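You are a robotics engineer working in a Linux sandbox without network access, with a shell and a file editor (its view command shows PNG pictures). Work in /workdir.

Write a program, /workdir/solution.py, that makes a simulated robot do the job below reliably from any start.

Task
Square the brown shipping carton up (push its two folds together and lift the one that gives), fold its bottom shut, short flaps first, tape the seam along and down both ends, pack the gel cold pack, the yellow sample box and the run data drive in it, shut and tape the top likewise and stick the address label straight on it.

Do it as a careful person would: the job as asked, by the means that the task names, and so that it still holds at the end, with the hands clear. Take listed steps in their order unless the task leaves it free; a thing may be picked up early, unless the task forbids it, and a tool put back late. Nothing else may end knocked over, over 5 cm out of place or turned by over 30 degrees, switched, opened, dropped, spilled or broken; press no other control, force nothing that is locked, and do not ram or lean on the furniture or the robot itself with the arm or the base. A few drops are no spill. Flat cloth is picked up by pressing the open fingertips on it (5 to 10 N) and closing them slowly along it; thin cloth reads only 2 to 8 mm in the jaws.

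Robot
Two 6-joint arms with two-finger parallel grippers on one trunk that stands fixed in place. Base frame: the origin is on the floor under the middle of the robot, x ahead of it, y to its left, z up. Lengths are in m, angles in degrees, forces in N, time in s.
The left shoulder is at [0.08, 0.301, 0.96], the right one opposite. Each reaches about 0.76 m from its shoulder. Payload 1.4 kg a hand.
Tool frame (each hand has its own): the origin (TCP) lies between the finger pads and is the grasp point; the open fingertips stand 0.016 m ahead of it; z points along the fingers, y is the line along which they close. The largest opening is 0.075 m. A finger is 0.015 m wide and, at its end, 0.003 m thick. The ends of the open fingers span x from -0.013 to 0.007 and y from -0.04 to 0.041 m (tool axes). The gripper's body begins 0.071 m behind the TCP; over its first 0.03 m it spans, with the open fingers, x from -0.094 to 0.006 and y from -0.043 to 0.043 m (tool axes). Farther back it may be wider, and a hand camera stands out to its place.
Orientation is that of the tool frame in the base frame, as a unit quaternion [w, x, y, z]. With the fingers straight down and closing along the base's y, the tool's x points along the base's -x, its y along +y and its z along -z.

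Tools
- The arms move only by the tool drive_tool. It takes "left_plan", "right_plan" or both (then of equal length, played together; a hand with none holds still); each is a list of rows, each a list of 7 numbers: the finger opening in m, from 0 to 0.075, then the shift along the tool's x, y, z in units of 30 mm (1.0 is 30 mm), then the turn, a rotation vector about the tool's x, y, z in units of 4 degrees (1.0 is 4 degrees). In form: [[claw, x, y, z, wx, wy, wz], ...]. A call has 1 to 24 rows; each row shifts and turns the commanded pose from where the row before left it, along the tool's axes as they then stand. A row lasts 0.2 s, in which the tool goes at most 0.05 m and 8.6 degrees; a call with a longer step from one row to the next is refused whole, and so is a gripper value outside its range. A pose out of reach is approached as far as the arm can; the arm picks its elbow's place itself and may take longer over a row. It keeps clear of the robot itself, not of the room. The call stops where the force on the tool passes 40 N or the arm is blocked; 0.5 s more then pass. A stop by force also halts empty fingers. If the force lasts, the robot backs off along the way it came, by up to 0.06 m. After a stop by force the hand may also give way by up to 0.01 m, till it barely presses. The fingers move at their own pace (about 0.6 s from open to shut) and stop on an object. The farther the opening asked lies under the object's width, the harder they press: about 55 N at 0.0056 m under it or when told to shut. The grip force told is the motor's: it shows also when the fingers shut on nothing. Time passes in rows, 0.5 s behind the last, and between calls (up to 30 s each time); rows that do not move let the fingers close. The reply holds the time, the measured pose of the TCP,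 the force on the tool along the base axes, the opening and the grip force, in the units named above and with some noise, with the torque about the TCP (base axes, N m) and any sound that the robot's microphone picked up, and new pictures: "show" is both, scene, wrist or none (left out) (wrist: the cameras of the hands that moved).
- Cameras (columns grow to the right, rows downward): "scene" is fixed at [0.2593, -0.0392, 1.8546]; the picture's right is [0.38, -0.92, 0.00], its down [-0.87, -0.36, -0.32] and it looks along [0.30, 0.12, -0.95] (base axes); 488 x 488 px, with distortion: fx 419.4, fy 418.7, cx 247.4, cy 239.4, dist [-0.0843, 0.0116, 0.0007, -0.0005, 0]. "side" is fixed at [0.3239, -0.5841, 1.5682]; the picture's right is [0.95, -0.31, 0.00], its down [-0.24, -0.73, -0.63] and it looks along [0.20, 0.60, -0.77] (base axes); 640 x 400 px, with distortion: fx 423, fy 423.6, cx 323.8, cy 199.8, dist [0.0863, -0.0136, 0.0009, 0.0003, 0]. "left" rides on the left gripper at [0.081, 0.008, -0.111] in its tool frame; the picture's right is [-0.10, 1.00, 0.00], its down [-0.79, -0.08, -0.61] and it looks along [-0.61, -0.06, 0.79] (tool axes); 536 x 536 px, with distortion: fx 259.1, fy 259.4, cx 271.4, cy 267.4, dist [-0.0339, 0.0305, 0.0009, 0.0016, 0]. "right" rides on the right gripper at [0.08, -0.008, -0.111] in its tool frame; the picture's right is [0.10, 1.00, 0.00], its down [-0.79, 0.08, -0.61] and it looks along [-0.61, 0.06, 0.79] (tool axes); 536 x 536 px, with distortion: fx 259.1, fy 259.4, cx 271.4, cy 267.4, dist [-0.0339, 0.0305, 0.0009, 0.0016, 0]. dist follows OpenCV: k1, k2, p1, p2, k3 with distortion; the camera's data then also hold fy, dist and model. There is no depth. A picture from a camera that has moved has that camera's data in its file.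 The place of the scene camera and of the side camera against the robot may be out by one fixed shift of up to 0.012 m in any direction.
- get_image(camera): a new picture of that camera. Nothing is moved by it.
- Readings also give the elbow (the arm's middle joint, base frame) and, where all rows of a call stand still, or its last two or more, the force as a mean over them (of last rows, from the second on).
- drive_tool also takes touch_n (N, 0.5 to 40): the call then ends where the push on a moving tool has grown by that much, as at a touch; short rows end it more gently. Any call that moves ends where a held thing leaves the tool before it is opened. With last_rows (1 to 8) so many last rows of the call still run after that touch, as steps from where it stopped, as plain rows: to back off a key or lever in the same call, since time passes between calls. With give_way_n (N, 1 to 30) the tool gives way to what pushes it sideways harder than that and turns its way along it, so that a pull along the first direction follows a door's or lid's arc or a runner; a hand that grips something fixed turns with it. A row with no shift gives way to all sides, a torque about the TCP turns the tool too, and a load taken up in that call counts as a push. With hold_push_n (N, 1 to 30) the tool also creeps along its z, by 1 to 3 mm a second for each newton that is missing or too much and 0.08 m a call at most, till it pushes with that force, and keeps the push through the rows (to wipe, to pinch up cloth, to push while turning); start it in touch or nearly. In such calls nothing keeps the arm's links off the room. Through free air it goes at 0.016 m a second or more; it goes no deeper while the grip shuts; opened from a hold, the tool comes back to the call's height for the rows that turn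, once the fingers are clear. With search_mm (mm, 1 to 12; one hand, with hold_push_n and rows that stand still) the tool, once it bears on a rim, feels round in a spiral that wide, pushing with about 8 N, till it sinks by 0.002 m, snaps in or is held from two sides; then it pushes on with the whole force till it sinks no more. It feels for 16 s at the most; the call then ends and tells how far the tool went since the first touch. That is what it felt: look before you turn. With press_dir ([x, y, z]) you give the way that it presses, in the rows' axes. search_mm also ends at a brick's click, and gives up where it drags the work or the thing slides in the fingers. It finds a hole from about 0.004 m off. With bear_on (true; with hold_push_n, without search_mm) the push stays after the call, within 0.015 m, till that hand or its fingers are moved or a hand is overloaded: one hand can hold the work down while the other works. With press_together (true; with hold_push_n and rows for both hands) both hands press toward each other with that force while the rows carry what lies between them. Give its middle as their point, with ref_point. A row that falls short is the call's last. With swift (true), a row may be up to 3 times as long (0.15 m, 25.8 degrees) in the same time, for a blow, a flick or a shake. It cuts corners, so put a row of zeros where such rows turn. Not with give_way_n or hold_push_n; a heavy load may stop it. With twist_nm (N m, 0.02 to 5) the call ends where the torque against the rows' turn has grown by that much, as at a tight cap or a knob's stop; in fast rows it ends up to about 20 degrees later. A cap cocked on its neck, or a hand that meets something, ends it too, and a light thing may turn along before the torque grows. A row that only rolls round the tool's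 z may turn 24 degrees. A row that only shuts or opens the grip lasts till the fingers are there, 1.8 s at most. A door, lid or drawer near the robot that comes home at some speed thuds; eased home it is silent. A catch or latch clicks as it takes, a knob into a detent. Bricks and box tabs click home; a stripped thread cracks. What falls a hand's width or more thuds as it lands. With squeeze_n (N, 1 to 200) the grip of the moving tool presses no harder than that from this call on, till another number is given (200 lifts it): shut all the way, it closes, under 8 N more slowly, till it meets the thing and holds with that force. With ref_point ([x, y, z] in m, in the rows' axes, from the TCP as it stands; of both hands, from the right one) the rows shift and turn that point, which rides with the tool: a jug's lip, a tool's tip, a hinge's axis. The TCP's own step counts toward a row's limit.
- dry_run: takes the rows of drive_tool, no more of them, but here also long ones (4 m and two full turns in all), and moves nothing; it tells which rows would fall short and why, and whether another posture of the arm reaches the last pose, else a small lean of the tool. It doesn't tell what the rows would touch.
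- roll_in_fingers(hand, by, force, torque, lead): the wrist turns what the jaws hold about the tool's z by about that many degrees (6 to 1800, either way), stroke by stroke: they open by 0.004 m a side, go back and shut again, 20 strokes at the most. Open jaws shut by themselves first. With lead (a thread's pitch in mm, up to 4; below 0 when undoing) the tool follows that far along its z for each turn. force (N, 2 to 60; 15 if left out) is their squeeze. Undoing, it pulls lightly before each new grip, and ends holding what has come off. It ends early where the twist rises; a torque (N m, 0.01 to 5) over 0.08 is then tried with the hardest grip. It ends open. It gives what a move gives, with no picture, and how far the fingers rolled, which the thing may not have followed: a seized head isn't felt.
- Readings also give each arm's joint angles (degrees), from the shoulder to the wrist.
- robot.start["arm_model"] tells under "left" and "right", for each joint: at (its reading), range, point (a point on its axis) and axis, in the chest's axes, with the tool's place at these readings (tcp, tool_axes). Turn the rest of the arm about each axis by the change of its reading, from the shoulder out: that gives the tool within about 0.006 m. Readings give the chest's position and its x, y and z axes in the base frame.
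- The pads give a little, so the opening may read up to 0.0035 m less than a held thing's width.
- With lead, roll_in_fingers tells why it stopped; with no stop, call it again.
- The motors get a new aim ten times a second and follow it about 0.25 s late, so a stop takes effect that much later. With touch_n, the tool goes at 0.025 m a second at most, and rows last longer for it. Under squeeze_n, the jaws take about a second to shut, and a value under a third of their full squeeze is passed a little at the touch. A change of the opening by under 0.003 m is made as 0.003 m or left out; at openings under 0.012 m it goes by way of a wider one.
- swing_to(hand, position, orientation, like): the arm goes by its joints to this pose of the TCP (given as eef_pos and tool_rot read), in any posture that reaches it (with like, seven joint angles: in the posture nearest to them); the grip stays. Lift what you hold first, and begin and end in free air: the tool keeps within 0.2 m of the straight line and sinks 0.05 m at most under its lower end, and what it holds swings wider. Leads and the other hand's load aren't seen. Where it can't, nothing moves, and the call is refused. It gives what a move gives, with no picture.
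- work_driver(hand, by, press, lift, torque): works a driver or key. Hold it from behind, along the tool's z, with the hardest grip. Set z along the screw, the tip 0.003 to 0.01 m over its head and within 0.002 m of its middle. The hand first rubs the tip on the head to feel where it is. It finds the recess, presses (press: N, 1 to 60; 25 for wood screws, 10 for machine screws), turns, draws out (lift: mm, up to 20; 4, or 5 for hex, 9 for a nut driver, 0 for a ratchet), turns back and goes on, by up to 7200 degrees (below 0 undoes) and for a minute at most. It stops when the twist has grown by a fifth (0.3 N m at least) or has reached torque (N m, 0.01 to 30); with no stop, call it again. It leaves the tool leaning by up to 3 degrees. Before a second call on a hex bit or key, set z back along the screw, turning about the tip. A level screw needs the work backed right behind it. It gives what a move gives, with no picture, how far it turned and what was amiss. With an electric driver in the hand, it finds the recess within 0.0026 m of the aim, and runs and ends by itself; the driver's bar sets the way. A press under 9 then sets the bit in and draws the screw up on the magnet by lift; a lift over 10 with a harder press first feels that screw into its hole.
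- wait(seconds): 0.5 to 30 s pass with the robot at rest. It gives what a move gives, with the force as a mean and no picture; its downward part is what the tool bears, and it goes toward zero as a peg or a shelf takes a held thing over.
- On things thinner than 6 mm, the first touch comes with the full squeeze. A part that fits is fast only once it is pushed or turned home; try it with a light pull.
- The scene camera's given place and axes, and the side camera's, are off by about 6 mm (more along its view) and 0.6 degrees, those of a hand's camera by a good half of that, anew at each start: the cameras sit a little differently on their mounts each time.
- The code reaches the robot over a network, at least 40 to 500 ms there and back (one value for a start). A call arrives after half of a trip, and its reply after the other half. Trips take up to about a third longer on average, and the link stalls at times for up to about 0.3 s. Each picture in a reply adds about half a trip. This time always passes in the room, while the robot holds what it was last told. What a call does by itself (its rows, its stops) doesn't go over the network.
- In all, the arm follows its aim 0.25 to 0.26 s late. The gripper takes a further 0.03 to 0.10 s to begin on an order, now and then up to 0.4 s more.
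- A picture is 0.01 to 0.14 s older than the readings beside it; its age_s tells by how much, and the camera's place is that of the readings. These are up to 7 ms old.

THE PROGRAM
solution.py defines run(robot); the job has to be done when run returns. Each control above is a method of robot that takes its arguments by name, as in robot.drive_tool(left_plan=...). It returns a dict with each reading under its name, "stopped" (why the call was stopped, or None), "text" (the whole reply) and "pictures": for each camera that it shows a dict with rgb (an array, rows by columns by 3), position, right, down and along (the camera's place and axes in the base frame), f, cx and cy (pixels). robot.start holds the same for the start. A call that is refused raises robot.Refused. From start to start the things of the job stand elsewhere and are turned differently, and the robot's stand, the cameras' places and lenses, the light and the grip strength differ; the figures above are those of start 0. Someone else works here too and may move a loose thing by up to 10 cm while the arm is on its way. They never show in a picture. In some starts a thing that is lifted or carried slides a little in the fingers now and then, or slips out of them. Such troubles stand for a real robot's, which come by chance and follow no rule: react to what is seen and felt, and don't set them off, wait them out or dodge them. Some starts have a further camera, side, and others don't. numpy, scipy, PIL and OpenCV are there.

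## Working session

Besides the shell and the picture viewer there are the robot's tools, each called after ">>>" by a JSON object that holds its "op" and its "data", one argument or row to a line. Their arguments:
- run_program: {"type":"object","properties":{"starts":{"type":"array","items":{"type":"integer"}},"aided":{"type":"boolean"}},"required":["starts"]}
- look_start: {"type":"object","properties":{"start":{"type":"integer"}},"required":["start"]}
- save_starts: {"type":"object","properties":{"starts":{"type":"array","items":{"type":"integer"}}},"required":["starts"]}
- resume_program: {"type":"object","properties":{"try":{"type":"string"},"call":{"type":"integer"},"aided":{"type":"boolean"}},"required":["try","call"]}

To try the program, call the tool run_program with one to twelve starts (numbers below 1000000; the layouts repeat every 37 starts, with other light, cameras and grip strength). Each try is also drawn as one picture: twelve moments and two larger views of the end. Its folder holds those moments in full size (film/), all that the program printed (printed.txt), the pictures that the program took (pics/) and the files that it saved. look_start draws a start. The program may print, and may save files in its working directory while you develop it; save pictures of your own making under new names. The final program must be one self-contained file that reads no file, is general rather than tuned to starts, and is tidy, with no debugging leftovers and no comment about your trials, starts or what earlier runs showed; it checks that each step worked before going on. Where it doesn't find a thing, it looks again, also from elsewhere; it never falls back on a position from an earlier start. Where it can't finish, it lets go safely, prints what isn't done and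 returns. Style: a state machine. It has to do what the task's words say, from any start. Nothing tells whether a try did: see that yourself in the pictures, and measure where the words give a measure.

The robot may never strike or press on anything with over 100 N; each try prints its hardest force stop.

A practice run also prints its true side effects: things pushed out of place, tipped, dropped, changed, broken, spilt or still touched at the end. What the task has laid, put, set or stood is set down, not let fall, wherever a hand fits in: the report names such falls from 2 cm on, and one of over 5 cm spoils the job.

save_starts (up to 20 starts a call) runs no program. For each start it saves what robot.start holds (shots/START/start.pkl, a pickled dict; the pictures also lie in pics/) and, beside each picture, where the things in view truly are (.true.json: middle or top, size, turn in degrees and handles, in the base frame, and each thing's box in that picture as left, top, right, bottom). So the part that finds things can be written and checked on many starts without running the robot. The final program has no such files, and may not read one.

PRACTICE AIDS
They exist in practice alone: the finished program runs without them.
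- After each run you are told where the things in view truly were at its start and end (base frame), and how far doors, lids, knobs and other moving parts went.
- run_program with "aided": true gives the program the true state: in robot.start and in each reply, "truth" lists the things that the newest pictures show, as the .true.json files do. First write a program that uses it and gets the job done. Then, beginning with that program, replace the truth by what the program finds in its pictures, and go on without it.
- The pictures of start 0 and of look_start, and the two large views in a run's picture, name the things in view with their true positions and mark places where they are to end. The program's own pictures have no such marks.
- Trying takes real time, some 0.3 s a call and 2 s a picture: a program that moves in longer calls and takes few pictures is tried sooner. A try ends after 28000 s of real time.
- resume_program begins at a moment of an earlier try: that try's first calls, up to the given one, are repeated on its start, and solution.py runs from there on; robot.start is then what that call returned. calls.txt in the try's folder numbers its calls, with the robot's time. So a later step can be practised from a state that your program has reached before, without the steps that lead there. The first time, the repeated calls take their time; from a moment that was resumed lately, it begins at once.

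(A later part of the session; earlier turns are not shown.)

>>> {"op": "run_program", "data": {
  "starts": [155,158,172,174,175,176,177,178,179,182,183,184],
  "aided": true
}}

```text
start 155: the program ran to its end; ended at 1273 s after 825 calls; force stops 0; side effects: none; picture: runs/091_start155/film.png
truly, at the start (base frame, m): brown shipping carton middle [0.466, 0.107, 0.742], turned -107.0 degrees; gel cold pack middle [0.536, 0.487, 0.757], turned 127.0 degrees; brown shipping carton inside top [0.424, 0.12, 0.828], turned -107.0 degrees; yellow sample box middle [0.456, 0.441, 0.765], turned 123.0 degrees; run data drive middle [0.376, 0.395, 0.754], turned 119.0 degrees; address label middle [0.391, -0.421, 0.821], turned -88.0 degrees; brown shipping carton back bottom flap middle [0.327, -0.029, 0.752], turned to 0.0 degrees (shut 90.0, open 0.0); brown shipping carton right bottom flap middle [0.321, -0.063, 0.745], turned to -0.0 degrees (shut 90.0, open 0.0); brown shipping carton back wall middle [0.417, -0.056, 0.752], turned to 178.0 degrees (shut 90.0, open 0.0); brown shipping carton front bottom flap middle [0.377, 0.134, 0.742], turned to 0.0 degrees (shut 90.0, open 0.0); brown shipping carton left bottom flap middle [0.39, 0.167, 0.749], turned to 0.0 degrees (shut 90.0, open 0.0); brown shipping carton back top flap middle [0.507, -0.083, 0.752], turned to 0.0 degrees (shut 90.0, open 0.0); brown shipping carton left wall middle [0.476, 0.141, 0.749], turned to 2.0 degrees (shut 90.0, open 0.0); outgoing goods board middle [0.456, 0.441, 0.742], turned 120.0 degrees; blue tape gun middle [0.429, -0.265, 0.774], turned 12.0 degrees; brown shipping carton front top flap middle [0.556, 0.08, 0.742], turned to 0.0 degrees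 (shut 90.0, open 0.0)
truly, at the end (base frame, m): brown shipping carton middle [0.503, 0.079, 0.792], turned -50.0 degrees; address label middle [0.403, -0.005, 0.845], turned 40.0 degrees; label feeder middle [0.418, -0.421, 0.782], turned -88.0 degrees; outgoing goods board middle [0.456, 0.441, 0.742], turned 120.0 degrees; packing tool board middle [0.443, -0.344, 0.742], turned -88.0 degrees; blue tape gun middle [0.426, -0.267, 0.774], turned 11.0 degrees
truly, parts that move: brown shipping carton back bottom flap turns from 90 (shut) to 0 (open) degrees: 0 at the start, -23.7 to 90.3 on the way, 90 at the end; brown shipping carton right bottom flap turns from 90 (shut) to 0 (open) degrees: -0 at the start, -0 to 154.8 on the way, 89.7 at the end; brown shipping carton back wall turns from 90 (shut) to 0 (open) degrees: 178 at the start, 45 to 178 on the way, 92.2 at the end; brown shipping carton front bottom flap turns from 90 (shut) to 0 (open) degrees: 0 at the start, -12.1 to 90.3 on the way, 90 at the end; brown shipping carton left bottom flap turns from 90 (shut) to 0 (open) degrees: 0 at the start, 0 to 158.8 on the way, 89.7 at the end; brown shipping carton back top flap turns from 90 (shut) to 0 (open) degrees: 0 at the start, 0 to 90.3 on the way, 90.2 at the end; brown shipping carton left wall turns from 90 (shut) to 0 (open) degrees: 2 at the start, 2 to 135 on the way, 87.8 at the end; brown shipping carton front top flap turns from 90 (shut) to 0 (open) degrees: 0 at the start, -0.1 to 90.1 on the way, 90 at the end

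start 158: the program ran to its end; ended at 914 s after 505 calls; force stops 6, the hardest at 45 N; side effects: parcel back is still touched; parcel cold is still touched; picture: runs/091_start158/film.png
truly, at the start (base frame, m): brown shipping carton middle [0.51, 0.068, 0.742], turned -92.0 degrees; gel cold pack middle [0.471, 0.463, 0.757], turned 176.0 degrees; brown shipping carton inside top [0.466, 0.069, 0.828], turned -92.0 degrees; yellow sample box middle [0.454, 0.372, 0.765], turned 173.0 degrees; run data drive middle [0.438, 0.281, 0.754], turned 169.0 degrees; address label middle [0.503, -0.495, 0.821], turned -87.0 degrees; brown shipping carton back bottom flap middle [0.412, -0.099, 0.752], turned to 0.0 degrees (shut 90.0, open 0.0); brown shipping carton left bottom flap middle [0.421, 0.106, 0.749], turned to 0.0 degrees (shut 90.0, open 0.0); brown shipping carton right bottom flap middle [0.415, -0.134, 0.745], turned to -0.0 degrees (shut 90.0, open 0.0); brown shipping carton front bottom flap middle [0.417, 0.071, 0.742], turned to 0.0 degrees (shut 90.0, open 0.0); outgoing goods board middle [0.454, 0.372, 0.742], turned 170.0 degrees; brown shipping carton left wall middle [0.511, 0.103, 0.749], turned to 2.0 degrees (shut 90.0, open 0.0); brown shipping carton back wall middle [0.506, -0.102, 0.752], turned to 178.0 degrees (shut 90.0, open 0.0); brown shipping carton right wall middle [0.505, -0.137, 0.745], turned to 2.0 degrees (shut 90.0, open 0.0); brown shipping carton left top flap middle [0.601, 0.101, 0.749], turned to 0.0 degrees (shut 90.0, open 0.0); brown shipping carton back top flap middle [0.599, -0.104, 0.752], turned to 0.0 degrees (shut 90.0, open 0.0)
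truly, at the end (base frame, m): brown shipping carton middle [0.438, 0.054, 0.746], turned -91.0 degrees; gel cold pack middle [0.507, 0.057, 0.944], turned -89.0 degrees; brown shipping carton inside top [0.4, 0.054, 0.836], turned -91.0 degrees; yellow sample box middle [0.454, 0.372, 0.765], turned 173.0 degrees; run data drive middle [0.438, 0.281, 0.754], turned 169.0 degrees; address label middle [0.503, -0.495, 0.821], turned -87.0 degrees; brown shipping carton back top flap middle [0.542, 0.047, 0.901], turned to 13.9 degrees (shut 90.0, open 0.0); brown shipping carton back wall middle [0.451, 0.048, 0.919], turned to 92.0 degrees (shut 90.0, open 0.0); brown shipping carton back bottom flap middle [0.397, 0.048, 0.88], turned to 90.1 degrees (shut 90.0, open 0.0); brown shipping carton left top flap middle [0.535, 0.172, 0.825], turned to -1.3 degrees (shut 90.0, open 0.0); brown shipping carton left bottom flap middle [0.398, 0.13, 0.834], turned to 89.9 degrees (shut 90.0, open 0.0); brown shipping carton left wall middle [0.446, 0.172, 0.832], turned to 88.0 degrees (shut 90.0, open 0.0); brown shipping carton right bottom flap middle [0.397, -0.028, 0.837], turned to 89.9 degrees (shut 90.0, open 0.0); brown shipping carton right top flap middle [0.532, -0.071, 0.825], turned to 1.4 degrees (shut 90.0, open 0.0); brown shipping carton right wall middle [0.443, -0.071, 0.832], turned to 88.0 degrees (shut 90.0, open 0.0); brown shipping carton front bottom flap middle [0.39, 0.054, 0.793], turned to 90.1 degrees (shut 90.0, open 0.0)
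truly, parts that move: brown shipping carton back bottom flap turns from 90 (shut) to 0 (open) degrees: 0 at the start, -7.9 to 90.3 on the way, 90.1 at the end; brown shipping carton left bottom flap turns from 90 (shut) to 0 (open) degrees: 0 at the start, 0 to 154.1 on the way, 89.9 at the end; brown shipping carton right bottom flap turns from 90 (shut) to 0 (open) degrees: -0 at the start, -0 to 153.9 on the way, 89.9 at the end; brown shipping carton front bottom flap turns from 90 (shut) to 0 (open) degrees: 0 at the start, 0 to 90.3 on the way, 90.1 at the end; brown shipping carton left wall turns from 90 (shut) to 0 (open) degrees: 2 at the start, 2 to 135 on the way, 88 at the end; brown shipping carton back wall turns from 90 (shut) to 0 (open) degrees: 178 at the start, 45 to 178 on the way, 92 at the end; brown shipping carton right wall turns from 90 (shut) to 0 (open) degrees: 2 at the start, 2 to 135 on the way, 88 at the end; brown shipping carton left top flap turns from 90 (shut) to 0 (open) degrees: 0 at the start, -2 to 0 on the way, -1.3 at the end

start 172: the program ran to its end; ended at 1326 s after 866 calls; force stops 0; side effects: none; picture: runs/091_start172/film.png
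truly, at the start (base frame, m): brown shipping carton middle [0.45, 0.076, 0.742], turned -114.0 degrees; gel cold pack middle [0.513, 0.383, 0.757], turned 53.0 degrees; brown shipping carton inside top [0.409, 0.094, 0.828], turned -114.0 degrees; yellow sample box middle [0.446, 0.447, 0.765], turned 49.0 degrees; run data drive middle [0.38, 0.511, 0.754], turned 45.0 degrees; address label middle [0.348, -0.469, 0.821], turned -95.0 degrees; label feeder middle [0.374, -0.471, 0.782], turned -95.0 degrees; blue tape gun middle [0.405, -0.319, 0.774], turned 5.0 degrees; packing tool board middle [0.409, -0.398, 0.742], turned -95.0 degrees; outgoing goods board middle [0.446, 0.447, 0.742], turned 46.0 degrees; brown shipping carton right top flap middle [0.45, -0.148, 0.745], turned to -0.0 degrees (shut 90.0, open 0.0); brown shipping carton right wall middle [0.368, -0.112, 0.745], turned to 2.0 degrees (shut 90.0, open 0.0); brown shipping carton back top flap middle [0.468, -0.118, 0.752], turned to 0.0 degrees (shut 90.0, open 0.0); brown shipping carton right bottom flap middle [0.286, -0.076, 0.745], turned to -0.0 degrees (shut 90.0, open 0.0); brown shipping carton back wall middle [0.382, -0.08, 0.752], turned to 178.0 degrees (shut 90.0, open 0.0); brown shipping carton back bottom flap middle [0.296, -0.042, 0.752], turned to 0.0 degrees (shut 90.0, open 0.0)
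truly, at the end (base frame, m): brown shipping carton middle [0.522, 0.026, 0.792], turned -55.0 degrees; address label middle [0.419, -0.051, 0.845], turned 34.0 degrees; label feeder middle [0.378, -0.475, 0.782], turned -95.0 degrees; packing tool board middle [0.41, -0.4, 0.742], turned -94.0 degrees; outgoing goods board middle [0.446, 0.447, 0.742], turned 46.0 degrees; blue tape gun middle [0.407, -0.321, 0.774], turned 6.0 degrees
truly, parts that move: brown shipping carton right top flap turns from 90 (shut) to 0 (open) degrees: -0 at the start, -0 to 151.7 on the way, 90.7 at the end; brown shipping carton right wall turns from 90 (shut) to 0 (open) degrees: 2 at the start, 2 to 135 on the way, 87.8 at the end; brown shipping carton back top flap turns from 90 (shut) to 0 (open) degrees: 0 at the start, 0 to 90.3 on the way, 90.2 at the end; brown shipping carton right bottom flap turns from 90 (shut) to 0 (open) degrees: -0 at the start, -0 to 158.9 on the way, 89.7 at the end; brown shipping carton back wall turns from 90 (shut) to 0 (open) degrees: 178 at the start, 45 to 178 on the way, 92.2 at the end; brown shipping carton back bottom flap turns from 90 (shut) to 0 (open) degrees: 0 at the start, -8 to 90.1 on the way, 90 at the end; brown shipping carton left bottom flap turns from 90 (shut) to 0 (open) degrees: 0 at the start, 0 to 155.7 on the way, 89.7 at the end; brown shipping carton front bottom flap turns from 90 (shut) to 0 (open) degrees: 0 at the start, 0 to 90.3 on the way, 90 at the end

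start 174: the program ran to its end; ended at 1293 s after 808 calls; force stops 0; side effects: none; picture: runs/091_start174/film.png
truly, at the start (base frame, m): brown shipping carton middle [0.532, 0.107, 0.742], turned -95.0 degrees; gel cold pack middle [0.554, 0.478, 0.757], turned 112.0 degrees; brown shipping carton inside top [0.488, 0.11, 0.828], turned -95.0 degrees; yellow sample box middle [0.466, 0.453, 0.765], turned 109.0 degrees; run data drive middle [0.377, 0.428, 0.754], turned 105.0 degrees; address label middle [0.469, -0.439, 0.821], turned -89.0 degrees; brown shipping carton back bottom flap middle [0.424, -0.055, 0.752], turned to 0.0 degrees (shut 90.0, open 0.0); outgoing goods board middle [0.466, 0.453, 0.742], turned 106.0 degrees; brown shipping carton right bottom flap middle [0.425, -0.09, 0.745], turned to -0.0 degrees (shut 90.0, open 0.0); brown shipping carton left bottom flap middle [0.446, 0.149, 0.749], turned to 0.0 degrees (shut 90.0, open 0.0); brown shipping carton front bottom flap middle [0.439, 0.115, 0.742], turned to 0.0 degrees (shut 90.0, open 0.0); brown shipping carton back wall middle [0.518, -0.063, 0.752], turned to 178.0 degrees (shut 90.0, open 0.0); brown shipping carton right wall middle [0.515, -0.098, 0.745], turned to 2.0 degrees (shut 90.0, open 0.0); brown shipping carton left wall middle [0.535, 0.142, 0.749], turned to 2.0 degrees (shut 90.0, open 0.0); brown shipping carton left top flap middle [0.625, 0.134, 0.749], turned to 0.0 degrees (shut 90.0, open 0.0); brown shipping carton back top flap middle [0.611, -0.071, 0.752], turned to 0.0 degrees (shut 90.0, open 0.0)
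truly, at the end (base frame, m): brown shipping carton middle [0.489, 0.105, 0.792], turned -45.0 degrees; address label middle [0.397, 0.013, 0.845], turned 45.0 degrees; outgoing goods board middle [0.466, 0.453, 0.742], turned 106.0 degrees; label feeder middle [0.496, -0.44, 0.782], turned -90.0 degrees
truly, parts that move: brown shipping carton back bottom flap turns from 90 (shut) to 0 (open) degrees: 0 at the start, -7.9 to 90.3 on the way, 90 at the end; brown shipping carton right bottom flap turns from 90 (shut) to 0 (open) degrees: -0 at the start, -0 to 160.1 on the way, 89.7 at the end; brown shipping carton left bottom flap turns from 90 (shut) to 0 (open) degrees: 0 at the start, 0 to 153.2 on the way, 89.7 at the end; brown shipping carton front bottom flap turns from 90 (shut) to 0 (open) degrees: 0 at the start, 0 to 90.3 on the way, 90 at the end; brown shipping carton back wall turns from 90 (shut) to 0 (open) degrees: 178 at the start, 45 to 178 on the way, 91.3 at the end; brown shipping carton right wall turns from 90 (shut) to 0 (open) degrees: 2 at the start, 2 to 135 on the way, 88.7 at the end; brown shipping carton left wall turns from 90 (shut) to 0 (open) degrees: 2 at the start, 2 to 135 on the way, 88.7 at the end; brown shipping carton left top flap turns from 90 (shut) to 0 (open) degrees: 0 at the start, -2.1 to 155.8 on the way, 89.9 at the end

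start 175: the program ran to its end; ended at 545 s after 396 calls; force stops 0; side effects: parcel gun is still touched; picture: runs/091_start175/film.png
truly, at the start (base frame, m): brown shipping carton middle [0.485, 0.092, 0.742], turned -91.0 degrees; gel cold pack middle [0.572, 0.549, 0.757], turned -174.0 degrees; brown shipping carton inside top [0.44, 0.094, 0.828], turned -91.0 degrees; yellow sample box middle [0.57, 0.457, 0.765], turned -178.0 degrees; run data drive middle [0.569, 0.365, 0.754], turned 178.0 degrees; address label middle [0.398, -0.422, 0.821], turned -94.0 degrees; brown shipping carton back bottom flap middle [0.387, -0.075, 0.752], turned to 0.0 degrees (shut 90.0, open 0.0); brown shipping carton front bottom flap middle [0.391, 0.095, 0.742], turned to 0.0 degrees (shut 90.0, open 0.0); brown shipping carton left bottom flap middle [0.396, 0.13, 0.749], turned to 0.0 degrees (shut 90.0, open 0.0); brown shipping carton back wall middle [0.481, -0.077, 0.752], turned to 178.0 degrees (shut 90.0, open 0.0); brown shipping carton left wall middle [0.486, 0.128, 0.749], turned to 2.0 degrees (shut 90.0, open 0.0); brown shipping carton back top flap middle [0.575, -0.08, 0.752], turned to 0.0 degrees (shut 90.0, open 0.0); blue tape gun middle [0.454, -0.272, 0.774], turned 6.0 degrees; brown shipping carton front top flap middle [0.579, 0.09, 0.742], turned to 0.0 degrees (shut 90.0, open 0.0); brown shipping carton left top flap middle [0.576, 0.125, 0.749], turned to 0.0 degrees (shut 90.0, open 0.0); packing tool board middle [0.458, -0.352, 0.742], turned -94.0 degrees
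truly, at the end (base frame, m): brown shipping carton middle [0.329, -0.125, 0.876], turned -39.0 degrees; gel cold pack middle [0.572, 0.549, 0.757], turned -174.0 degrees; brown shipping carton inside top [0.384, -0.057, 0.921], turned -39.0 degrees; yellow sample box middle [0.57, 0.457, 0.765], turned -178.0 degrees; run data drive middle [0.569, 0.365, 0.754], turned 178.0 degrees; address label middle [0.398, -0.422, 0.821], turned -94.0 degrees; blue tape gun middle [0.207, 0.041, 1.078], turned -52.0 degrees; brown shipping carton left bottom flap middle [0.324, -0.011, 0.921], turned to 92.8 degrees (shut 90.0, open 0.0); brown shipping carton left wall middle [0.292, 0.017, 0.876], turned to 87.7 degrees (shut 90.0, open 0.0); brown shipping carton back bottom flap middle [0.416, -0.028, 0.927], turned to 90.2 degrees (shut 90.0, open 0.0); brown shipping carton front bottom flap middle [0.356, -0.091, 0.927], turned to 90.3 degrees (shut 90.0, open 0.0); brown shipping carton left top flap middle [0.292, 0.017, 0.787], turned to 0.2 degrees (shut 90.0, open 0.0); brown shipping carton back wall middle [0.443, 0.006, 0.876], turned to 92.3 degrees (shut 90.0, open 0.0); brown shipping carton right bottom flap middle [0.448, -0.108, 0.923], turned to 90.0 degrees (shut 90.0, open 0.0); brown shipping carton back top flap middle [0.443, 0.005, 0.783], turned to 1.1 degrees (shut 90.0, open 0.0); brown shipping carton front top flap middle [0.329, -0.125, 0.783], turned to 0.5 degrees (shut 90.0, open 0.0)
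truly, parts that move: brown shipping carton back bottom flap turns from 90 (shut) to 0 (open) degrees: 0 at the start, -8.1 to 90.3 on the way, 90.2 at the end; brown shipping carton front bottom flap turns from 90 (shut) to 0 (open) degrees: 0 at the start, 0 to 90.3 on the way, 90.3 at the end; brown shipping carton left bottom flap turns from 90 (shut) to 0 (open) degrees: 0 at the start, 0 to 161.4 on the way, 92.8 at the end; brown shipping carton back wall turns from 90 (shut) to 0 (open) degrees: 178 at the start, 45 to 178 on the way, 92.3 at the end; brown shipping carton left wall turns from 90 (shut) to 0 (open) degrees: 2 at the start, 2 to 126.1 on the way, 87.7 at the end; brown shipping carton back top flap turns from 90 (shut) to 0 (open) degrees: 0 at the start, -0.1 to 4.8 on the way, 1.1 at the end; brown shipping carton front top flap turns from 90 (shut) to 0 (open) degrees: 0 at the start, -0.6 to 3.5 on the way, 0.5 at the end; brown shipping carton left top flap turns from 90 (shut) to 0 (open) degrees: 0 at the start, 0 to 0.2 on the way, 0.2 at the end

start 176: the program ran to its end; ended at 97 s after 46 calls; force stops 0; side effects: none; picture: runs/091_start176/film.png
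truly, at the start (base frame, m): brown shipping carton middle [0.4, 0.091, 0.742], turned -69.0 degrees; gel cold pack middle [0.369, 0.46, 0.757], turned -107.0 degrees; brown shipping carton inside top [0.359, 0.075, 0.828], turned -69.0 degrees; yellow sample box middle [0.453, 0.422, 0.765], turned -111.0 degrees; run data drive middle [0.537, 0.385, 0.754], turned -115.0 degrees; address label middle [0.386, -0.455, 0.821], turned -80.0 degrees; brown shipping carton front bottom flap middle [0.313, 0.057, 0.742], turned to 0.0 degrees (shut 90.0, open 0.0); brown shipping carton back bottom flap middle [0.374, -0.101, 0.752], turned to 0.0 degrees (shut 90.0, open 0.0); brown shipping carton left bottom flap middle [0.304, 0.092, 0.749], turned to 0.0 degrees (shut 90.0, open 0.0); brown shipping carton back wall middle [0.462, -0.067, 0.752], turned to 178.0 degrees (shut 90.0, open 0.0); brown shipping carton left wall middle [0.388, 0.124, 0.749], turned to 2.0 degrees (shut 90.0, open 0.0); brown shipping carton front top flap middle [0.488, 0.125, 0.742], turned to 0.0 degrees (shut 90.0, open 0.0); brown shipping carton left top flap middle [0.472, 0.157, 0.749], turned to 0.0 degrees (shut 90.0, open 0.0); brown shipping carton back top flap middle [0.549, -0.033, 0.752], turned to 0.0 degrees (shut 90.0, open 0.0); blue tape gun middle [0.404, -0.296, 0.774], turned 20.0 degrees; outgoing goods board middle [0.453, 0.422, 0.742], turned -114.0 degrees
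truly, at the end (base frame, m): brown shipping carton middle [0.4, 0.091, 0.742], turned -69.0 degrees; gel cold pack middle [0.369, 0.46, 0.757], turned -107.0 degrees; brown shipping carton inside top [0.359, 0.075, 0.828], turned -69.0 degrees; yellow sample box middle [0.453, 0.422, 0.765], turned -111.0 degrees; run data drive middle [0.537, 0.385, 0.754], turned -115.0 degrees; address label middle [0.386, -0.455, 0.821], turned -80.0 degrees; brown shipping carton back top flap middle [0.549, -0.033, 0.752], turned to 0.0 degrees (shut 90.0, open 0.0); brown shipping carton left top flap middle [0.472, 0.157, 0.749], turned to 0.0 degrees (shut 90.0, open 0.0); brown shipping carton front top flap middle [0.488, 0.125, 0.742], turned to 0.0 degrees (shut 90.0, open 0.0); brown shipping carton back wall middle [0.462, -0.067, 0.752], turned to 178.0 degrees (shut 90.0, open 0.0); brown shipping carton left wall middle [0.388, 0.124, 0.749], turned to 2.0 degrees (shut 90.0, open 0.0); brown shipping carton back bottom flap middle [0.374, -0.101, 0.752], turned to 0.0 degrees (shut 90.0, open 0.0); brown shipping carton left bottom flap middle [0.304, 0.092, 0.749], turned to 0.0 degrees (shut 90.0, open 0.0); brown shipping carton front bottom flap middle [0.313, 0.057, 0.742], turned to 0.0 degrees (shut 90.0, open 0.0); carton leaflet middle [0.765, 0.093, 0.873], turned -102.0 degrees; blue tape gun middle [0.404, -0.296, 0.774], turned 20.0 degrees
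truly, parts that move: brown shipping carton front bottom flap turns from 90 (shut) to 0 (open) degrees: 0 at the start, 0 to 0 on the way, 0 at the end; brown shipping carton back bottom flap turns from 90 (shut) to 0 (open) degrees: 0 at the start, 0 to 0 on the way, 0 at the end; brown shipping carton left bottom flap turns from 90 (shut) to 0 (open) degrees: 0 at the start, 0 to 0 on the way, 0 at the end; brown shipping carton back wall turns from 90 (shut) to 0 (open) degrees: 178 at the start, 178 to 178 on the way, 178 at the end; brown shipping carton left wall turns from 90 (shut) to 0 (open) degrees: 2 at the start, 2 to 2 on the way, 2 at the end; brown shipping carton front top flap turns from 90 (shut) to 0 (open) degrees: 0 at the start, 0 to 0 on the way, 0 at the end; brown shipping carton left top flap turns from 90 (shut) to 0 (open) degrees: 0 at the start, 0 to 0 on the way, 0 at the end; brown shipping carton back top flap turns from 90 (shut) to 0 (open) degrees: 0 at the start, 0 to 0 on the way, 0 at the end

start 177: the program ran to its end; ended at 528 s after 410 calls; force stops 0; side effects: parcel gun is still touched; picture: runs/091_start177/film.png
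truly, at the start (base frame, m): brown shipping carton middle [0.449, -0.02, 0.742], turned -104.0 degrees; gel cold pack middle [0.456, 0.405, 0.757], turned -174.0 degrees; brown shipping carton inside top [0.406, -0.009, 0.828], turned -104.0 degrees; yellow sample box middle [0.454, 0.313, 0.765], turned -178.0 degrees; run data drive middle [0.453, 0.221, 0.754], turned 178.0 degrees; address label middle [0.335, -0.543, 0.821], turned -92.0 degrees; brown shipping carton back bottom flap middle [0.316, -0.161, 0.752], turned to 0.0 degrees (shut 90.0, open 0.0); brown shipping carton right bottom flap middle [0.311, -0.196, 0.745], turned to -0.0 degrees (shut 90.0, open 0.0); brown shipping carton front bottom flap middle [0.358, 0.003, 0.742], turned to 0.0 degrees (shut 90.0, open 0.0); brown shipping carton back wall middle [0.407, -0.184, 0.752], turned to 178.0 degrees (shut 90.0, open 0.0); brown shipping carton left bottom flap middle [0.371, 0.036, 0.749], turned to 0.0 degrees (shut 90.0, open 0.0); brown shipping carton right wall middle [0.399, -0.219, 0.745], turned to 2.0 degrees (shut 90.0, open 0.0); outgoing goods board middle [0.454, 0.313, 0.742], turned 179.0 degrees; brown shipping carton left wall middle [0.458, 0.014, 0.749], turned to 2.0 degrees (shut 90.0, open 0.0); brown shipping carton back top flap middle [0.498, -0.207, 0.752], turned to 0.0 degrees (shut 90.0, open 0.0); brown shipping carton front top flap middle [0.54, -0.043, 0.742], turned to 0.0 degrees (shut 90.0, open 0.0)
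truly, at the end (base frame, m): brown shipping carton middle [0.281, -0.12, 0.876], turned -50.0 degrees; gel cold pack middle [0.456, 0.405, 0.757], turned -174.0 degrees; brown shipping carton inside top [0.347, -0.063, 0.921], turned -50.0 degrees; yellow sample box middle [0.454, 0.313, 0.765], turned -178.0 degrees; run data drive middle [0.453, 0.221, 0.754], turned 178.0 degrees; address label middle [0.335, -0.543, 0.821], turned -92.0 degrees; blue tape gun middle [0.659, -0.238, 1.024], turned 40.0 degrees; brown shipping carton right wall middle [0.428, -0.159, 0.876], turned to 87.7 degrees (shut 90.0, open 0.0); brown shipping carton left bottom flap middle [0.297, -0.007, 0.924], turned to 89.5 degrees (shut 90.0, open 0.0); brown shipping carton right bottom flap middle [0.401, -0.125, 0.924], turned to 89.2 degrees (shut 90.0, open 0.0); brown shipping carton left wall middle [0.27, 0.027, 0.876], turned to 87.7 degrees (shut 90.0, open 0.0); brown shipping carton back bottom flap middle [0.391, -0.035, 0.953], turned to 53.3 degrees (shut 90.0, open 0.0); brown shipping carton front bottom flap middle [0.307, -0.097, 0.953], turned to 53.4 degrees (shut 90.0, open 0.0); brown shipping carton left top flap middle [0.27, 0.027, 0.787], turned to 0.0 degrees (shut 90.0, open 0.0); brown shipping carton back wall middle [0.417, -0.012, 0.876], turned to 92.3 degrees (shut 90.0, open 0.0); packing tool board middle [0.392, -0.47, 0.742], turned -92.0 degrees
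truly, parts that move: brown shipping carton back bottom flap turns from 90 (shut) to 0 (open) degrees: 0 at the start, -24.4 to 90.2 on the way, 53.3 at the end; brown shipping carton right bottom flap turns from 90 (shut) to 0 (open) degrees: -0 at the start, -0 to 156.6 on the way, 89.2 at the end; brown shipping carton front bottom flap turns from 90 (shut) to 0 (open) degrees: 0 at the start, -6.5 to 90.3 on the way, 53.4 at the end; brown shipping carton back wall turns from 90 (shut) to 0 (open) degrees: 178 at the start, 45 to 178 on the way, 92.3 at the end; brown shipping carton left bottom flap turns from 90 (shut) to 0 (open) degrees: 0 at the start, 0 to 155.4 on the way, 89.5 at the end; brown shipping carton right wall turns from 90 (shut) to 0 (open) degrees: 2 at the start, 2 to 135 on the way, 87.7 at the end; brown shipping carton left wall turns from 90 (shut) to 0 (open) degrees: 2 at the start, 2 to 135 on the way, 87.7 at the end; brown shipping carton back top flap turns from 90 (shut) to 0 (open) degrees: 0 at the start, -0.1 to 1.8 on the way, 1 at the end

start 178: the program ran to its end; ended at 1055 s after 742 calls; force stops 0; side effects: none; picture: runs/091_start178/film.png
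truly, at the start (base frame, m): brown shipping carton middle [0.444, 0.11, 0.742], turned -94.0 degrees; gel cold pack middle [0.444, 0.357, 0.757], turned 18.0 degrees; brown shipping carton inside top [0.399, 0.113, 0.828], turned -94.0 degrees; yellow sample box middle [0.426, 0.448, 0.765], turned 14.0 degrees; run data drive middle [0.409, 0.538, 0.754], turned 10.0 degrees; address label middle [0.361, -0.408, 0.821], turned -94.0 degrees; brown shipping carton back bottom flap middle [0.338, -0.053, 0.752], turned to 0.0 degrees (shut 90.0, open 0.0); brown shipping carton front bottom flap middle [0.35, 0.116, 0.742], turned to 0.0 degrees (shut 90.0, open 0.0); brown shipping carton back wall middle [0.432, -0.059, 0.752], turned to 178.0 degrees (shut 90.0, open 0.0); brown shipping carton left bottom flap middle [0.356, 0.151, 0.749], turned to 0.0 degrees (shut 90.0, open 0.0); outgoing goods board middle [0.426, 0.448, 0.742], turned 11.0 degrees; brown shipping carton left wall middle [0.446, 0.145, 0.749], turned to 2.0 degrees (shut 90.0, open 0.0); brown shipping carton back top flap middle [0.526, -0.066, 0.752], turned to 0.0 degrees (shut 90.0, open 0.0); blue tape gun middle [0.416, -0.257, 0.774], turned 6.0 degrees; brown shipping carton front top flap middle [0.537, 0.104, 0.742], turned to 0.0 degrees (shut 90.0, open 0.0); brown shipping carton left top flap middle [0.536, 0.139, 0.749], turned to 0.0 degrees (shut 90.0, open 0.0)
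truly, at the end (base frame, m): brown shipping carton middle [0.487, 0.087, 0.792], turned -45.0 degrees; address label middle [0.398, -0.009, 0.845], turned 43.0 degrees; label feeder middle [0.388, -0.413, 0.782], turned -94.0 degrees; outgoing goods board middle [0.426, 0.448, 0.742], turned 11.0 degrees; packing tool board middle [0.422, -0.338, 0.742], turned -94.0 degrees; blue tape gun middle [0.413, -0.256, 0.774], turned 6.0 degrees
truly, parts that move: brown shipping carton back bottom flap turns from 90 (shut) to 0 (open) degrees: 0 at the start, -8.2 to 90.3 on the way, 90 at the end; brown shipping carton front bottom flap turns from 90 (shut) to 0 (open) degrees: 0 at the start, 0 to 90.3 on the way, 90 at the end; brown shipping carton back wall turns from 90 (shut) to 0 (open) degrees: 178 at the start, 45 to 178 on the way, 92 at the end; brown shipping carton left bottom flap turns from 90 (shut) to 0 (open) degrees: 0 at the start, 0 to 155.3 on the way, 89.7 at the end; brown shipping carton left wall turns from 90 (shut) to 0 (open) degrees: 2 at the start, 2 to 135 on the way, 88 at the end; brown shipping carton back top flap turns from 90 (shut) to 0 (open) degrees: 0 at the start, 0 to 90.3 on the way, 90.2 at the end; brown shipping carton front top flap turns from 90 (shut) to 0 (open) degrees: 0 at the start, -0.3 to 90.3 on the way, 90.2 at the end; brown shipping carton left top flap turns from 90 (shut) to 0 (open) degrees: 0 at the start, 0 to 157.8 on the way, 89.9 at the end

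start 179: the program ran to its end; ended at 1117 s after 771 calls; force stops 0; side effects: none; picture: runs/091_start179/film.png
truly, at the start (base frame, m): brown shipping carton middle [0.441, 0.119, 0.742], turned -84.0 degrees; gel cold pack middle [0.541, 0.524, 0.757], turned 164.0 degrees; brown shipping carton inside top [0.396, 0.114, 0.828], turned -84.0 degrees; yellow sample box middle [0.506, 0.439, 0.765], turned 161.0 degrees; run data drive middle [0.471, 0.353, 0.754], turned 157.0 degrees; address label middle [0.366, -0.416, 0.821], turned -91.0 degrees; brown shipping carton back bottom flap middle [0.366, -0.06, 0.752], turned to 0.0 degrees (shut 90.0, open 0.0); brown shipping carton front bottom flap middle [0.347, 0.109, 0.742], turned to 0.0 degrees (shut 90.0, open 0.0); brown shipping carton right bottom flap middle [0.373, -0.095, 0.745], turned to -0.0 degrees (shut 90.0, open 0.0); brown shipping carton left bottom flap middle [0.348, 0.144, 0.749], turned to 0.0 degrees (shut 90.0, open 0.0); outgoing goods board middle [0.506, 0.439, 0.742], turned 158.0 degrees; brown shipping carton back wall middle [0.459, -0.05, 0.752], turned to 178.0 degrees (shut 90.0, open 0.0); brown shipping carton left wall middle [0.437, 0.154, 0.749], turned to 2.0 degrees (shut 90.0, open 0.0); brown shipping carton left top flap middle [0.526, 0.163, 0.749], turned to 0.0 degrees (shut 90.0, open 0.0); brown shipping carton back top flap middle [0.552, -0.04, 0.752], turned to 0.0 degrees (shut 90.0, open 0.0); brown shipping carton front top flap middle [0.534, 0.129, 0.742], turned to 0.0 degrees (shut 90.0, open 0.0)
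truly, at the end (base frame, m): brown shipping carton middle [0.515, 0.048, 0.792], turned -52.0 degrees; address label middle [0.419, -0.035, 0.845], turned 37.0 degrees; label feeder middle [0.393, -0.419, 0.782], turned -91.0 degrees; packing tool board middle [0.423, -0.342, 0.742], turned -91.0 degrees; outgoing goods board middle [0.506, 0.439, 0.742], turned 158.0 degrees; blue tape gun middle [0.421, -0.263, 0.774], turned 8.0 degrees
truly, parts that move: brown shipping carton back bottom flap turns from 90 (shut) to 0 (open) degrees: 0 at the start, -8.6 to 90.3 on the way, 90 at the end; brown shipping carton front bottom flap turns from 90 (shut) to 0 (open) degrees: 0 at the start, 0 to 90.3 on the way, 90 at the end; brown shipping carton right bottom flap turns from 90 (shut) to 0 (open) degrees: -0 at the start, -0 to 152.3 on the way, 89.7 at the end; brown shipping carton left bottom flap turns from 90 (shut) to 0 (open) degrees: 0 at the start, 0 to 160.2 on the way, 89.7 at the end; brown shipping carton back wall turns from 90 (shut) to 0 (open) degrees: 178 at the start, 45 to 178 on the way, 92.3 at the end; brown shipping carton left wall turns from 90 (shut) to 0 (open) degrees: 2 at the start, 2 to 135 on the way, 87.7 at the end; brown shipping carton left top flap turns from 90 (shut) to 0 (open) degrees: 0 at the start, 0 to 153.8 on the way, 89.9 at the end; brown shipping carton back top flap turns from 90 (shut) to 0 (open) degrees: 0 at the start, -0.1 to 90.3 on the way, 90.2 at the end

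start 182: the program ran to its end; ended at 1087 s after 739 calls; force stops 0; side effects: none; picture: runs/091_start182/film.png
truly, at the start (base frame, m): brown shipping carton middle [0.406, 0.134, 0.742], turned -85.0 degrees; gel cold pack middle [0.517, 0.445, 0.757], turned 84.0 degrees; brown shipping carton inside top [0.361, 0.131, 0.828], turned -85.0 degrees; yellow sample box middle [0.427, 0.466, 0.765], turned 80.0 degrees; run data drive middle [0.337, 0.487, 0.754], turned 76.0 degrees; address label middle [0.407, -0.405, 0.821], turned -96.0 degrees; brown shipping carton back bottom flap middle [0.326, -0.042, 0.752], turned to 0.0 degrees (shut 90.0, open 0.0); brown shipping carton right bottom flap middle [0.332, -0.077, 0.745], turned to -0.0 degrees (shut 90.0, open 0.0); brown shipping carton front bottom flap middle [0.312, 0.127, 0.742], turned to 0.0 degrees (shut 90.0, open 0.0); brown shipping carton back wall middle [0.419, -0.035, 0.752], turned to 178.0 degrees (shut 90.0, open 0.0); brown shipping carton left bottom flap middle [0.314, 0.162, 0.749], turned to 0.0 degrees (shut 90.0, open 0.0); brown shipping carton right wall middle [0.422, -0.07, 0.745], turned to 2.0 degrees (shut 90.0, open 0.0); brown shipping carton left wall middle [0.403, 0.169, 0.749], turned to 2.0 degrees (shut 90.0, open 0.0); brown shipping carton back top flap middle [0.513, -0.028, 0.752], turned to 0.0 degrees (shut 90.0, open 0.0); brown shipping carton right top flap middle [0.512, -0.063, 0.745], turned to -0.0 degrees (shut 90.0, open 0.0); outgoing goods board middle [0.427, 0.466, 0.742], turned 77.0 degrees
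truly, at the end (base frame, m): brown shipping carton middle [0.499, 0.085, 0.792], turned -46.0 degrees; address label middle [0.405, -0.009, 0.845], turned 45.0 degrees; label feeder middle [0.434, -0.399, 0.782], turned -99.0 degrees; outgoing goods board middle [0.427, 0.466, 0.742], turned 77.0 degrees; packing tool board middle [0.47, -0.336, 0.742], turned -96.0 degrees
truly, parts that move: brown shipping carton back bottom flap turns from 90 (shut) to 0 (open) degrees: 0 at the start, -8.6 to 90.3 on the way, 90 at the end; brown shipping carton right bottom flap turns from 90 (shut) to 0 (open) degrees: -0 at the start, -0 to 156.7 on the way, 89.7 at the end; brown shipping carton front bottom flap turns from 90 (shut) to 0 (open) degrees: 0 at the start, 0 to 90.3 on the way, 90 at the end; brown shipping carton back wall turns from 90 (shut) to 0 (open) degrees: 178 at the start, 45 to 178 on the way, 92.3 at the end; brown shipping carton left bottom flap turns from 90 (shut) to 0 (open) degrees: 0 at the start, 0 to 161.7 on the way, 89.8 at the end; brown shipping carton right wall turns from 90 (shut) to 0 (open) degrees: 2 at the start, 2 to 135 on the way, 87.7 at the end; brown shipping carton left wall turns from 90 (shut) to 0 (open) degrees: 2 at the start, 2 to 135 on the way, 87.7 at the end; brown shipping carton back top flap turns from 90 (shut) to 0 (open) degrees: 0 at the start, 0 to 90.3 on the way, 90.2 at the end

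start 183: the program ran to its end; ended at 1212 s after 742 calls; force stops 0; side effects: none; picture: runs/091_start183/film.png
truly, at the start (base frame, m): brown shipping carton middle [0.497, 0.079, 0.742], turned -113.0 degrees; gel cold pack middle [0.423, 0.471, 0.757], turned -133.0 degrees; brown shipping carton inside top [0.456, 0.096, 0.828], turned -113.0 degrees; yellow sample box middle [0.483, 0.401, 0.765], turned -136.0 degrees; run data drive middle [0.543, 0.331, 0.754], turned -140.0 degrees; address label middle [0.364, -0.436, 0.821], turned -96.0 degrees; label feeder middle [0.39, -0.439, 0.782], turned -96.0 degrees; packing tool board middle [0.427, -0.368, 0.742], turned -96.0 degrees; blue tape gun middle [0.425, -0.288, 0.774], turned 4.0 degrees; outgoing goods board middle [0.483, 0.401, 0.742], turned -139.0 degrees; brown shipping carton right wall middle [0.417, -0.111, 0.745], turned to 2.0 degrees (shut 90.0, open 0.0); brown shipping carton right top flap middle [0.5, -0.145, 0.745], turned to -0.0 degrees (shut 90.0, open 0.0); brown shipping carton right bottom flap middle [0.334, -0.076, 0.745], turned to -0.0 degrees (shut 90.0, open 0.0); brown shipping carton back wall middle [0.431, -0.078, 0.752], turned to 178.0 degrees (shut 90.0, open 0.0); brown shipping carton back top flap middle [0.517, -0.114, 0.752], turned to 0.0 degrees (shut 90.0, open 0.0); brown shipping carton back bottom flap middle [0.344, -0.042, 0.752], turned to 0.0 degrees (shut 90.0, open 0.0)
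truly, at the end (base frame, m): brown shipping carton middle [0.54, 0.032, 0.792], turned -56.0 degrees; address label middle [0.434, -0.038, 0.845], turned 34.0 degrees; label feeder middle [0.39, -0.441, 0.782], turned -96.0 degrees; packing tool board middle [0.427, -0.369, 0.742], turned -96.0 degrees; outgoing goods board middle [0.483, 0.401, 0.742], turned -139.0 degrees; blue tape gun middle [0.422, -0.29, 0.774], turned 3.0 degrees
truly, parts that move: brown shipping carton right wall turns from 90 (shut) to 0 (open) degrees: 2 at the start, 2 to 135 on the way, 87.7 at the end; brown shipping carton right top flap turns from 90 (shut) to 0 (open) degrees: -0 at the start, -0 to 158.6 on the way, 92.6 at the end; brown shipping carton right bottom flap turns from 90 (shut) to 0 (open) degrees: -0 at the start, -0 to 157.9 on the way, 89.7 at the end; brown shipping carton back wall turns from 90 (shut) to 0 (open) degrees: 178 at the start, 45 to 178 on the way, 92.3 at the end; brown shipping carton back top flap turns from 90 (shut) to 0 (open) degrees: 0 at the start, 0 to 90.3 on the way, 90.2 at the end; brown shipping carton back bottom flap turns from 90 (shut) to 0 (open) degrees: 0 at the start, -8.7 to 90.3 on the way, 90 at the end; brown shipping carton front bottom flap turns from 90 (shut) to 0 (open) degrees: 0 at the start, 0 to 90.3 on the way, 90.1 at the end; brown shipping carton left bottom flap turns from 90 (shut) to 0 (open) degrees: 0 at the start, 0 to 153 on the way, 89.8 at the end

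start 184: the program ran to its end; ended at 1101 s after 824 calls; force stops 0; side effects: none; picture: runs/091_start184/film.png
truly, at the start (base frame, m): brown shipping carton middle [0.494, 0.163, 0.742], turned -76.0 degrees; gel cold pack middle [0.487, 0.583, 0.757], turned 169.0 degrees; brown shipping carton inside top [0.451, 0.153, 0.828], turned -76.0 degrees; yellow sample box middle [0.459, 0.495, 0.765], turned 165.0 degrees; run data drive middle [0.43, 0.408, 0.754], turned 161.0 degrees; address label middle [0.467, -0.361, 0.821], turned -84.0 degrees; brown shipping carton back bottom flap middle [0.443, -0.024, 0.752], turned to 0.0 degrees (shut 90.0, open 0.0); brown shipping carton right bottom flap middle [0.455, -0.057, 0.745], turned to -0.0 degrees (shut 90.0, open 0.0); brown shipping carton front bottom flap middle [0.403, 0.141, 0.742], turned to 0.0 degrees (shut 90.0, open 0.0); brown shipping carton left bottom flap middle [0.398, 0.176, 0.749], turned to 0.0 degrees (shut 90.0, open 0.0); brown shipping carton back wall middle [0.534, -0.002, 0.752], turned to 178.0 degrees (shut 90.0, open 0.0); blue tape gun middle [0.495, -0.203, 0.774], turned 16.0 degrees; outgoing goods board middle [0.459, 0.495, 0.742], turned 162.0 degrees; brown shipping carton left wall middle [0.486, 0.198, 0.749], turned to 2.0 degrees (shut 90.0, open 0.0); brown shipping carton back top flap middle [0.625, 0.02, 0.752], turned to 0.0 degrees (shut 90.0, open 0.0); packing tool board middle [0.514, -0.281, 0.742], turned -84.0 degrees
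truly, at the end (base frame, m): brown shipping carton middle [0.546, 0.145, 0.792], turned -42.0 degrees; address label middle [0.458, 0.049, 0.845], turned 45.0 degrees; outgoing goods board middle [0.459, 0.495, 0.742], turned 162.0 degrees; label feeder middle [0.495, -0.36, 0.782], turned -84.0 degrees
truly, parts that move: brown shipping carton back bottom flap turns from 90 (shut) to 0 (open) degrees: 0 at the start, -8.2 to 90.3 on the way, 90 at the end; brown shipping carton right bottom flap turns from 90 (shut) to 0 (open) degrees: -0 at the start, -0 to 154.8 on the way, 89.7 at the end; brown shipping carton front bottom flap turns from 90 (shut) to 0 (open) degrees: 0 at the start, 0 to 90.3 on the way, 90 at the end; brown shipping carton left bottom flap turns from 90 (shut) to 0 (open) degrees: 0 at the start, 0 to 157.3 on the way, 89.7 at the end; brown shipping carton back wall turns from 90 (shut) to 0 (open) degrees: 178 at the start, 45 to 178 on the way, 90.1 at the end; brown shipping carton left wall turns from 90 (shut) to 0 (open) degrees: 2 at the start, 2 to 126.4 on the way, 89.9 at the end; brown shipping carton back top flap turns from 90 (shut) to 0 (open) degrees: 0 at the start, 0 to 90.3 on the way, 90.2 at the end; brown shipping carton left top flap turns from 90 (shut) to 0 (open) degrees: 0 at the start, 0 to 158.6 on the way, 89.9 at the end
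```

```bash
cd /workdir && ls && cat l.sh && W=200 ./l.sh 091_start176 | tail -40
```

```text
__pycache__
b.sh
crop.py
d.sh
ed.py
final.py
find_test.py
l.sh
lay.py
layouts.pkl
lib.py
m.sh
mock.py
mont.py
old
ortho.py
p
pics
plan.py
r.sh
reach.sh
runs
see_test.py
shots
solution.py
src
start0
tab.py
v
#!/bin/bash
# l.sh RUN [grep pattern]
cd /workdir; for d in runs/${1}*; do echo "== $d"; grep -E "${2:-.}" $d/log.txt | sed 's/\.0,/,/g; s/\.0\]/]/g; s/, / /g; s/-0 /0 /g; s/None/-/g; s/\([ [-]\)0\./\1./g' | cut -c1-${W:-200}; done
== runs/091_start176
STATE survey #0 sim 0 real 0 cpu 1
carton [.398 .089 20.529] [.398 .089 20.563]
calibration .954 [.4 .091 21.232] [-.004 0 .001 .197 -1.293 .01 .005 1.266 -.066 -.925 .515 1.77] [-.01 0 .002 -.401 -1.184 .209 .008 .772 .304 -3.073 .738 .092]
brink [.208 0 -2.25] .258 .081
!! find leaflet p20 [.686 .163 -11.8] err [10 51 0] .74 .28 False
!! find leaflet p22 [.689 .162 -11.792] err [13 50 0] .73 .26 False
!! find leaflet p24 [.783 .351 -47.302] err [107 239 -35] .75 .1 False
!! END Traceback (most recent call last):
  File "solution.py" line 2521 in dev_run
    state = job.step(state)
  File "solution.py" line 2419 in step
    return getattr(self state)()
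           ~~~~~~~~~~~~~~~~~~~~^^
  File "solution.py" line 2255 in survey
    self.bench.survey()
    ~~~~~~~~~~~~~~~~~^^
  File "solution.py" line 1324 in survey
    raise GiveUp("the %s wasn't found" % names[0])
<run_path>.GiveUp: the leaflet wasn't found
END survey #46 real 102
```

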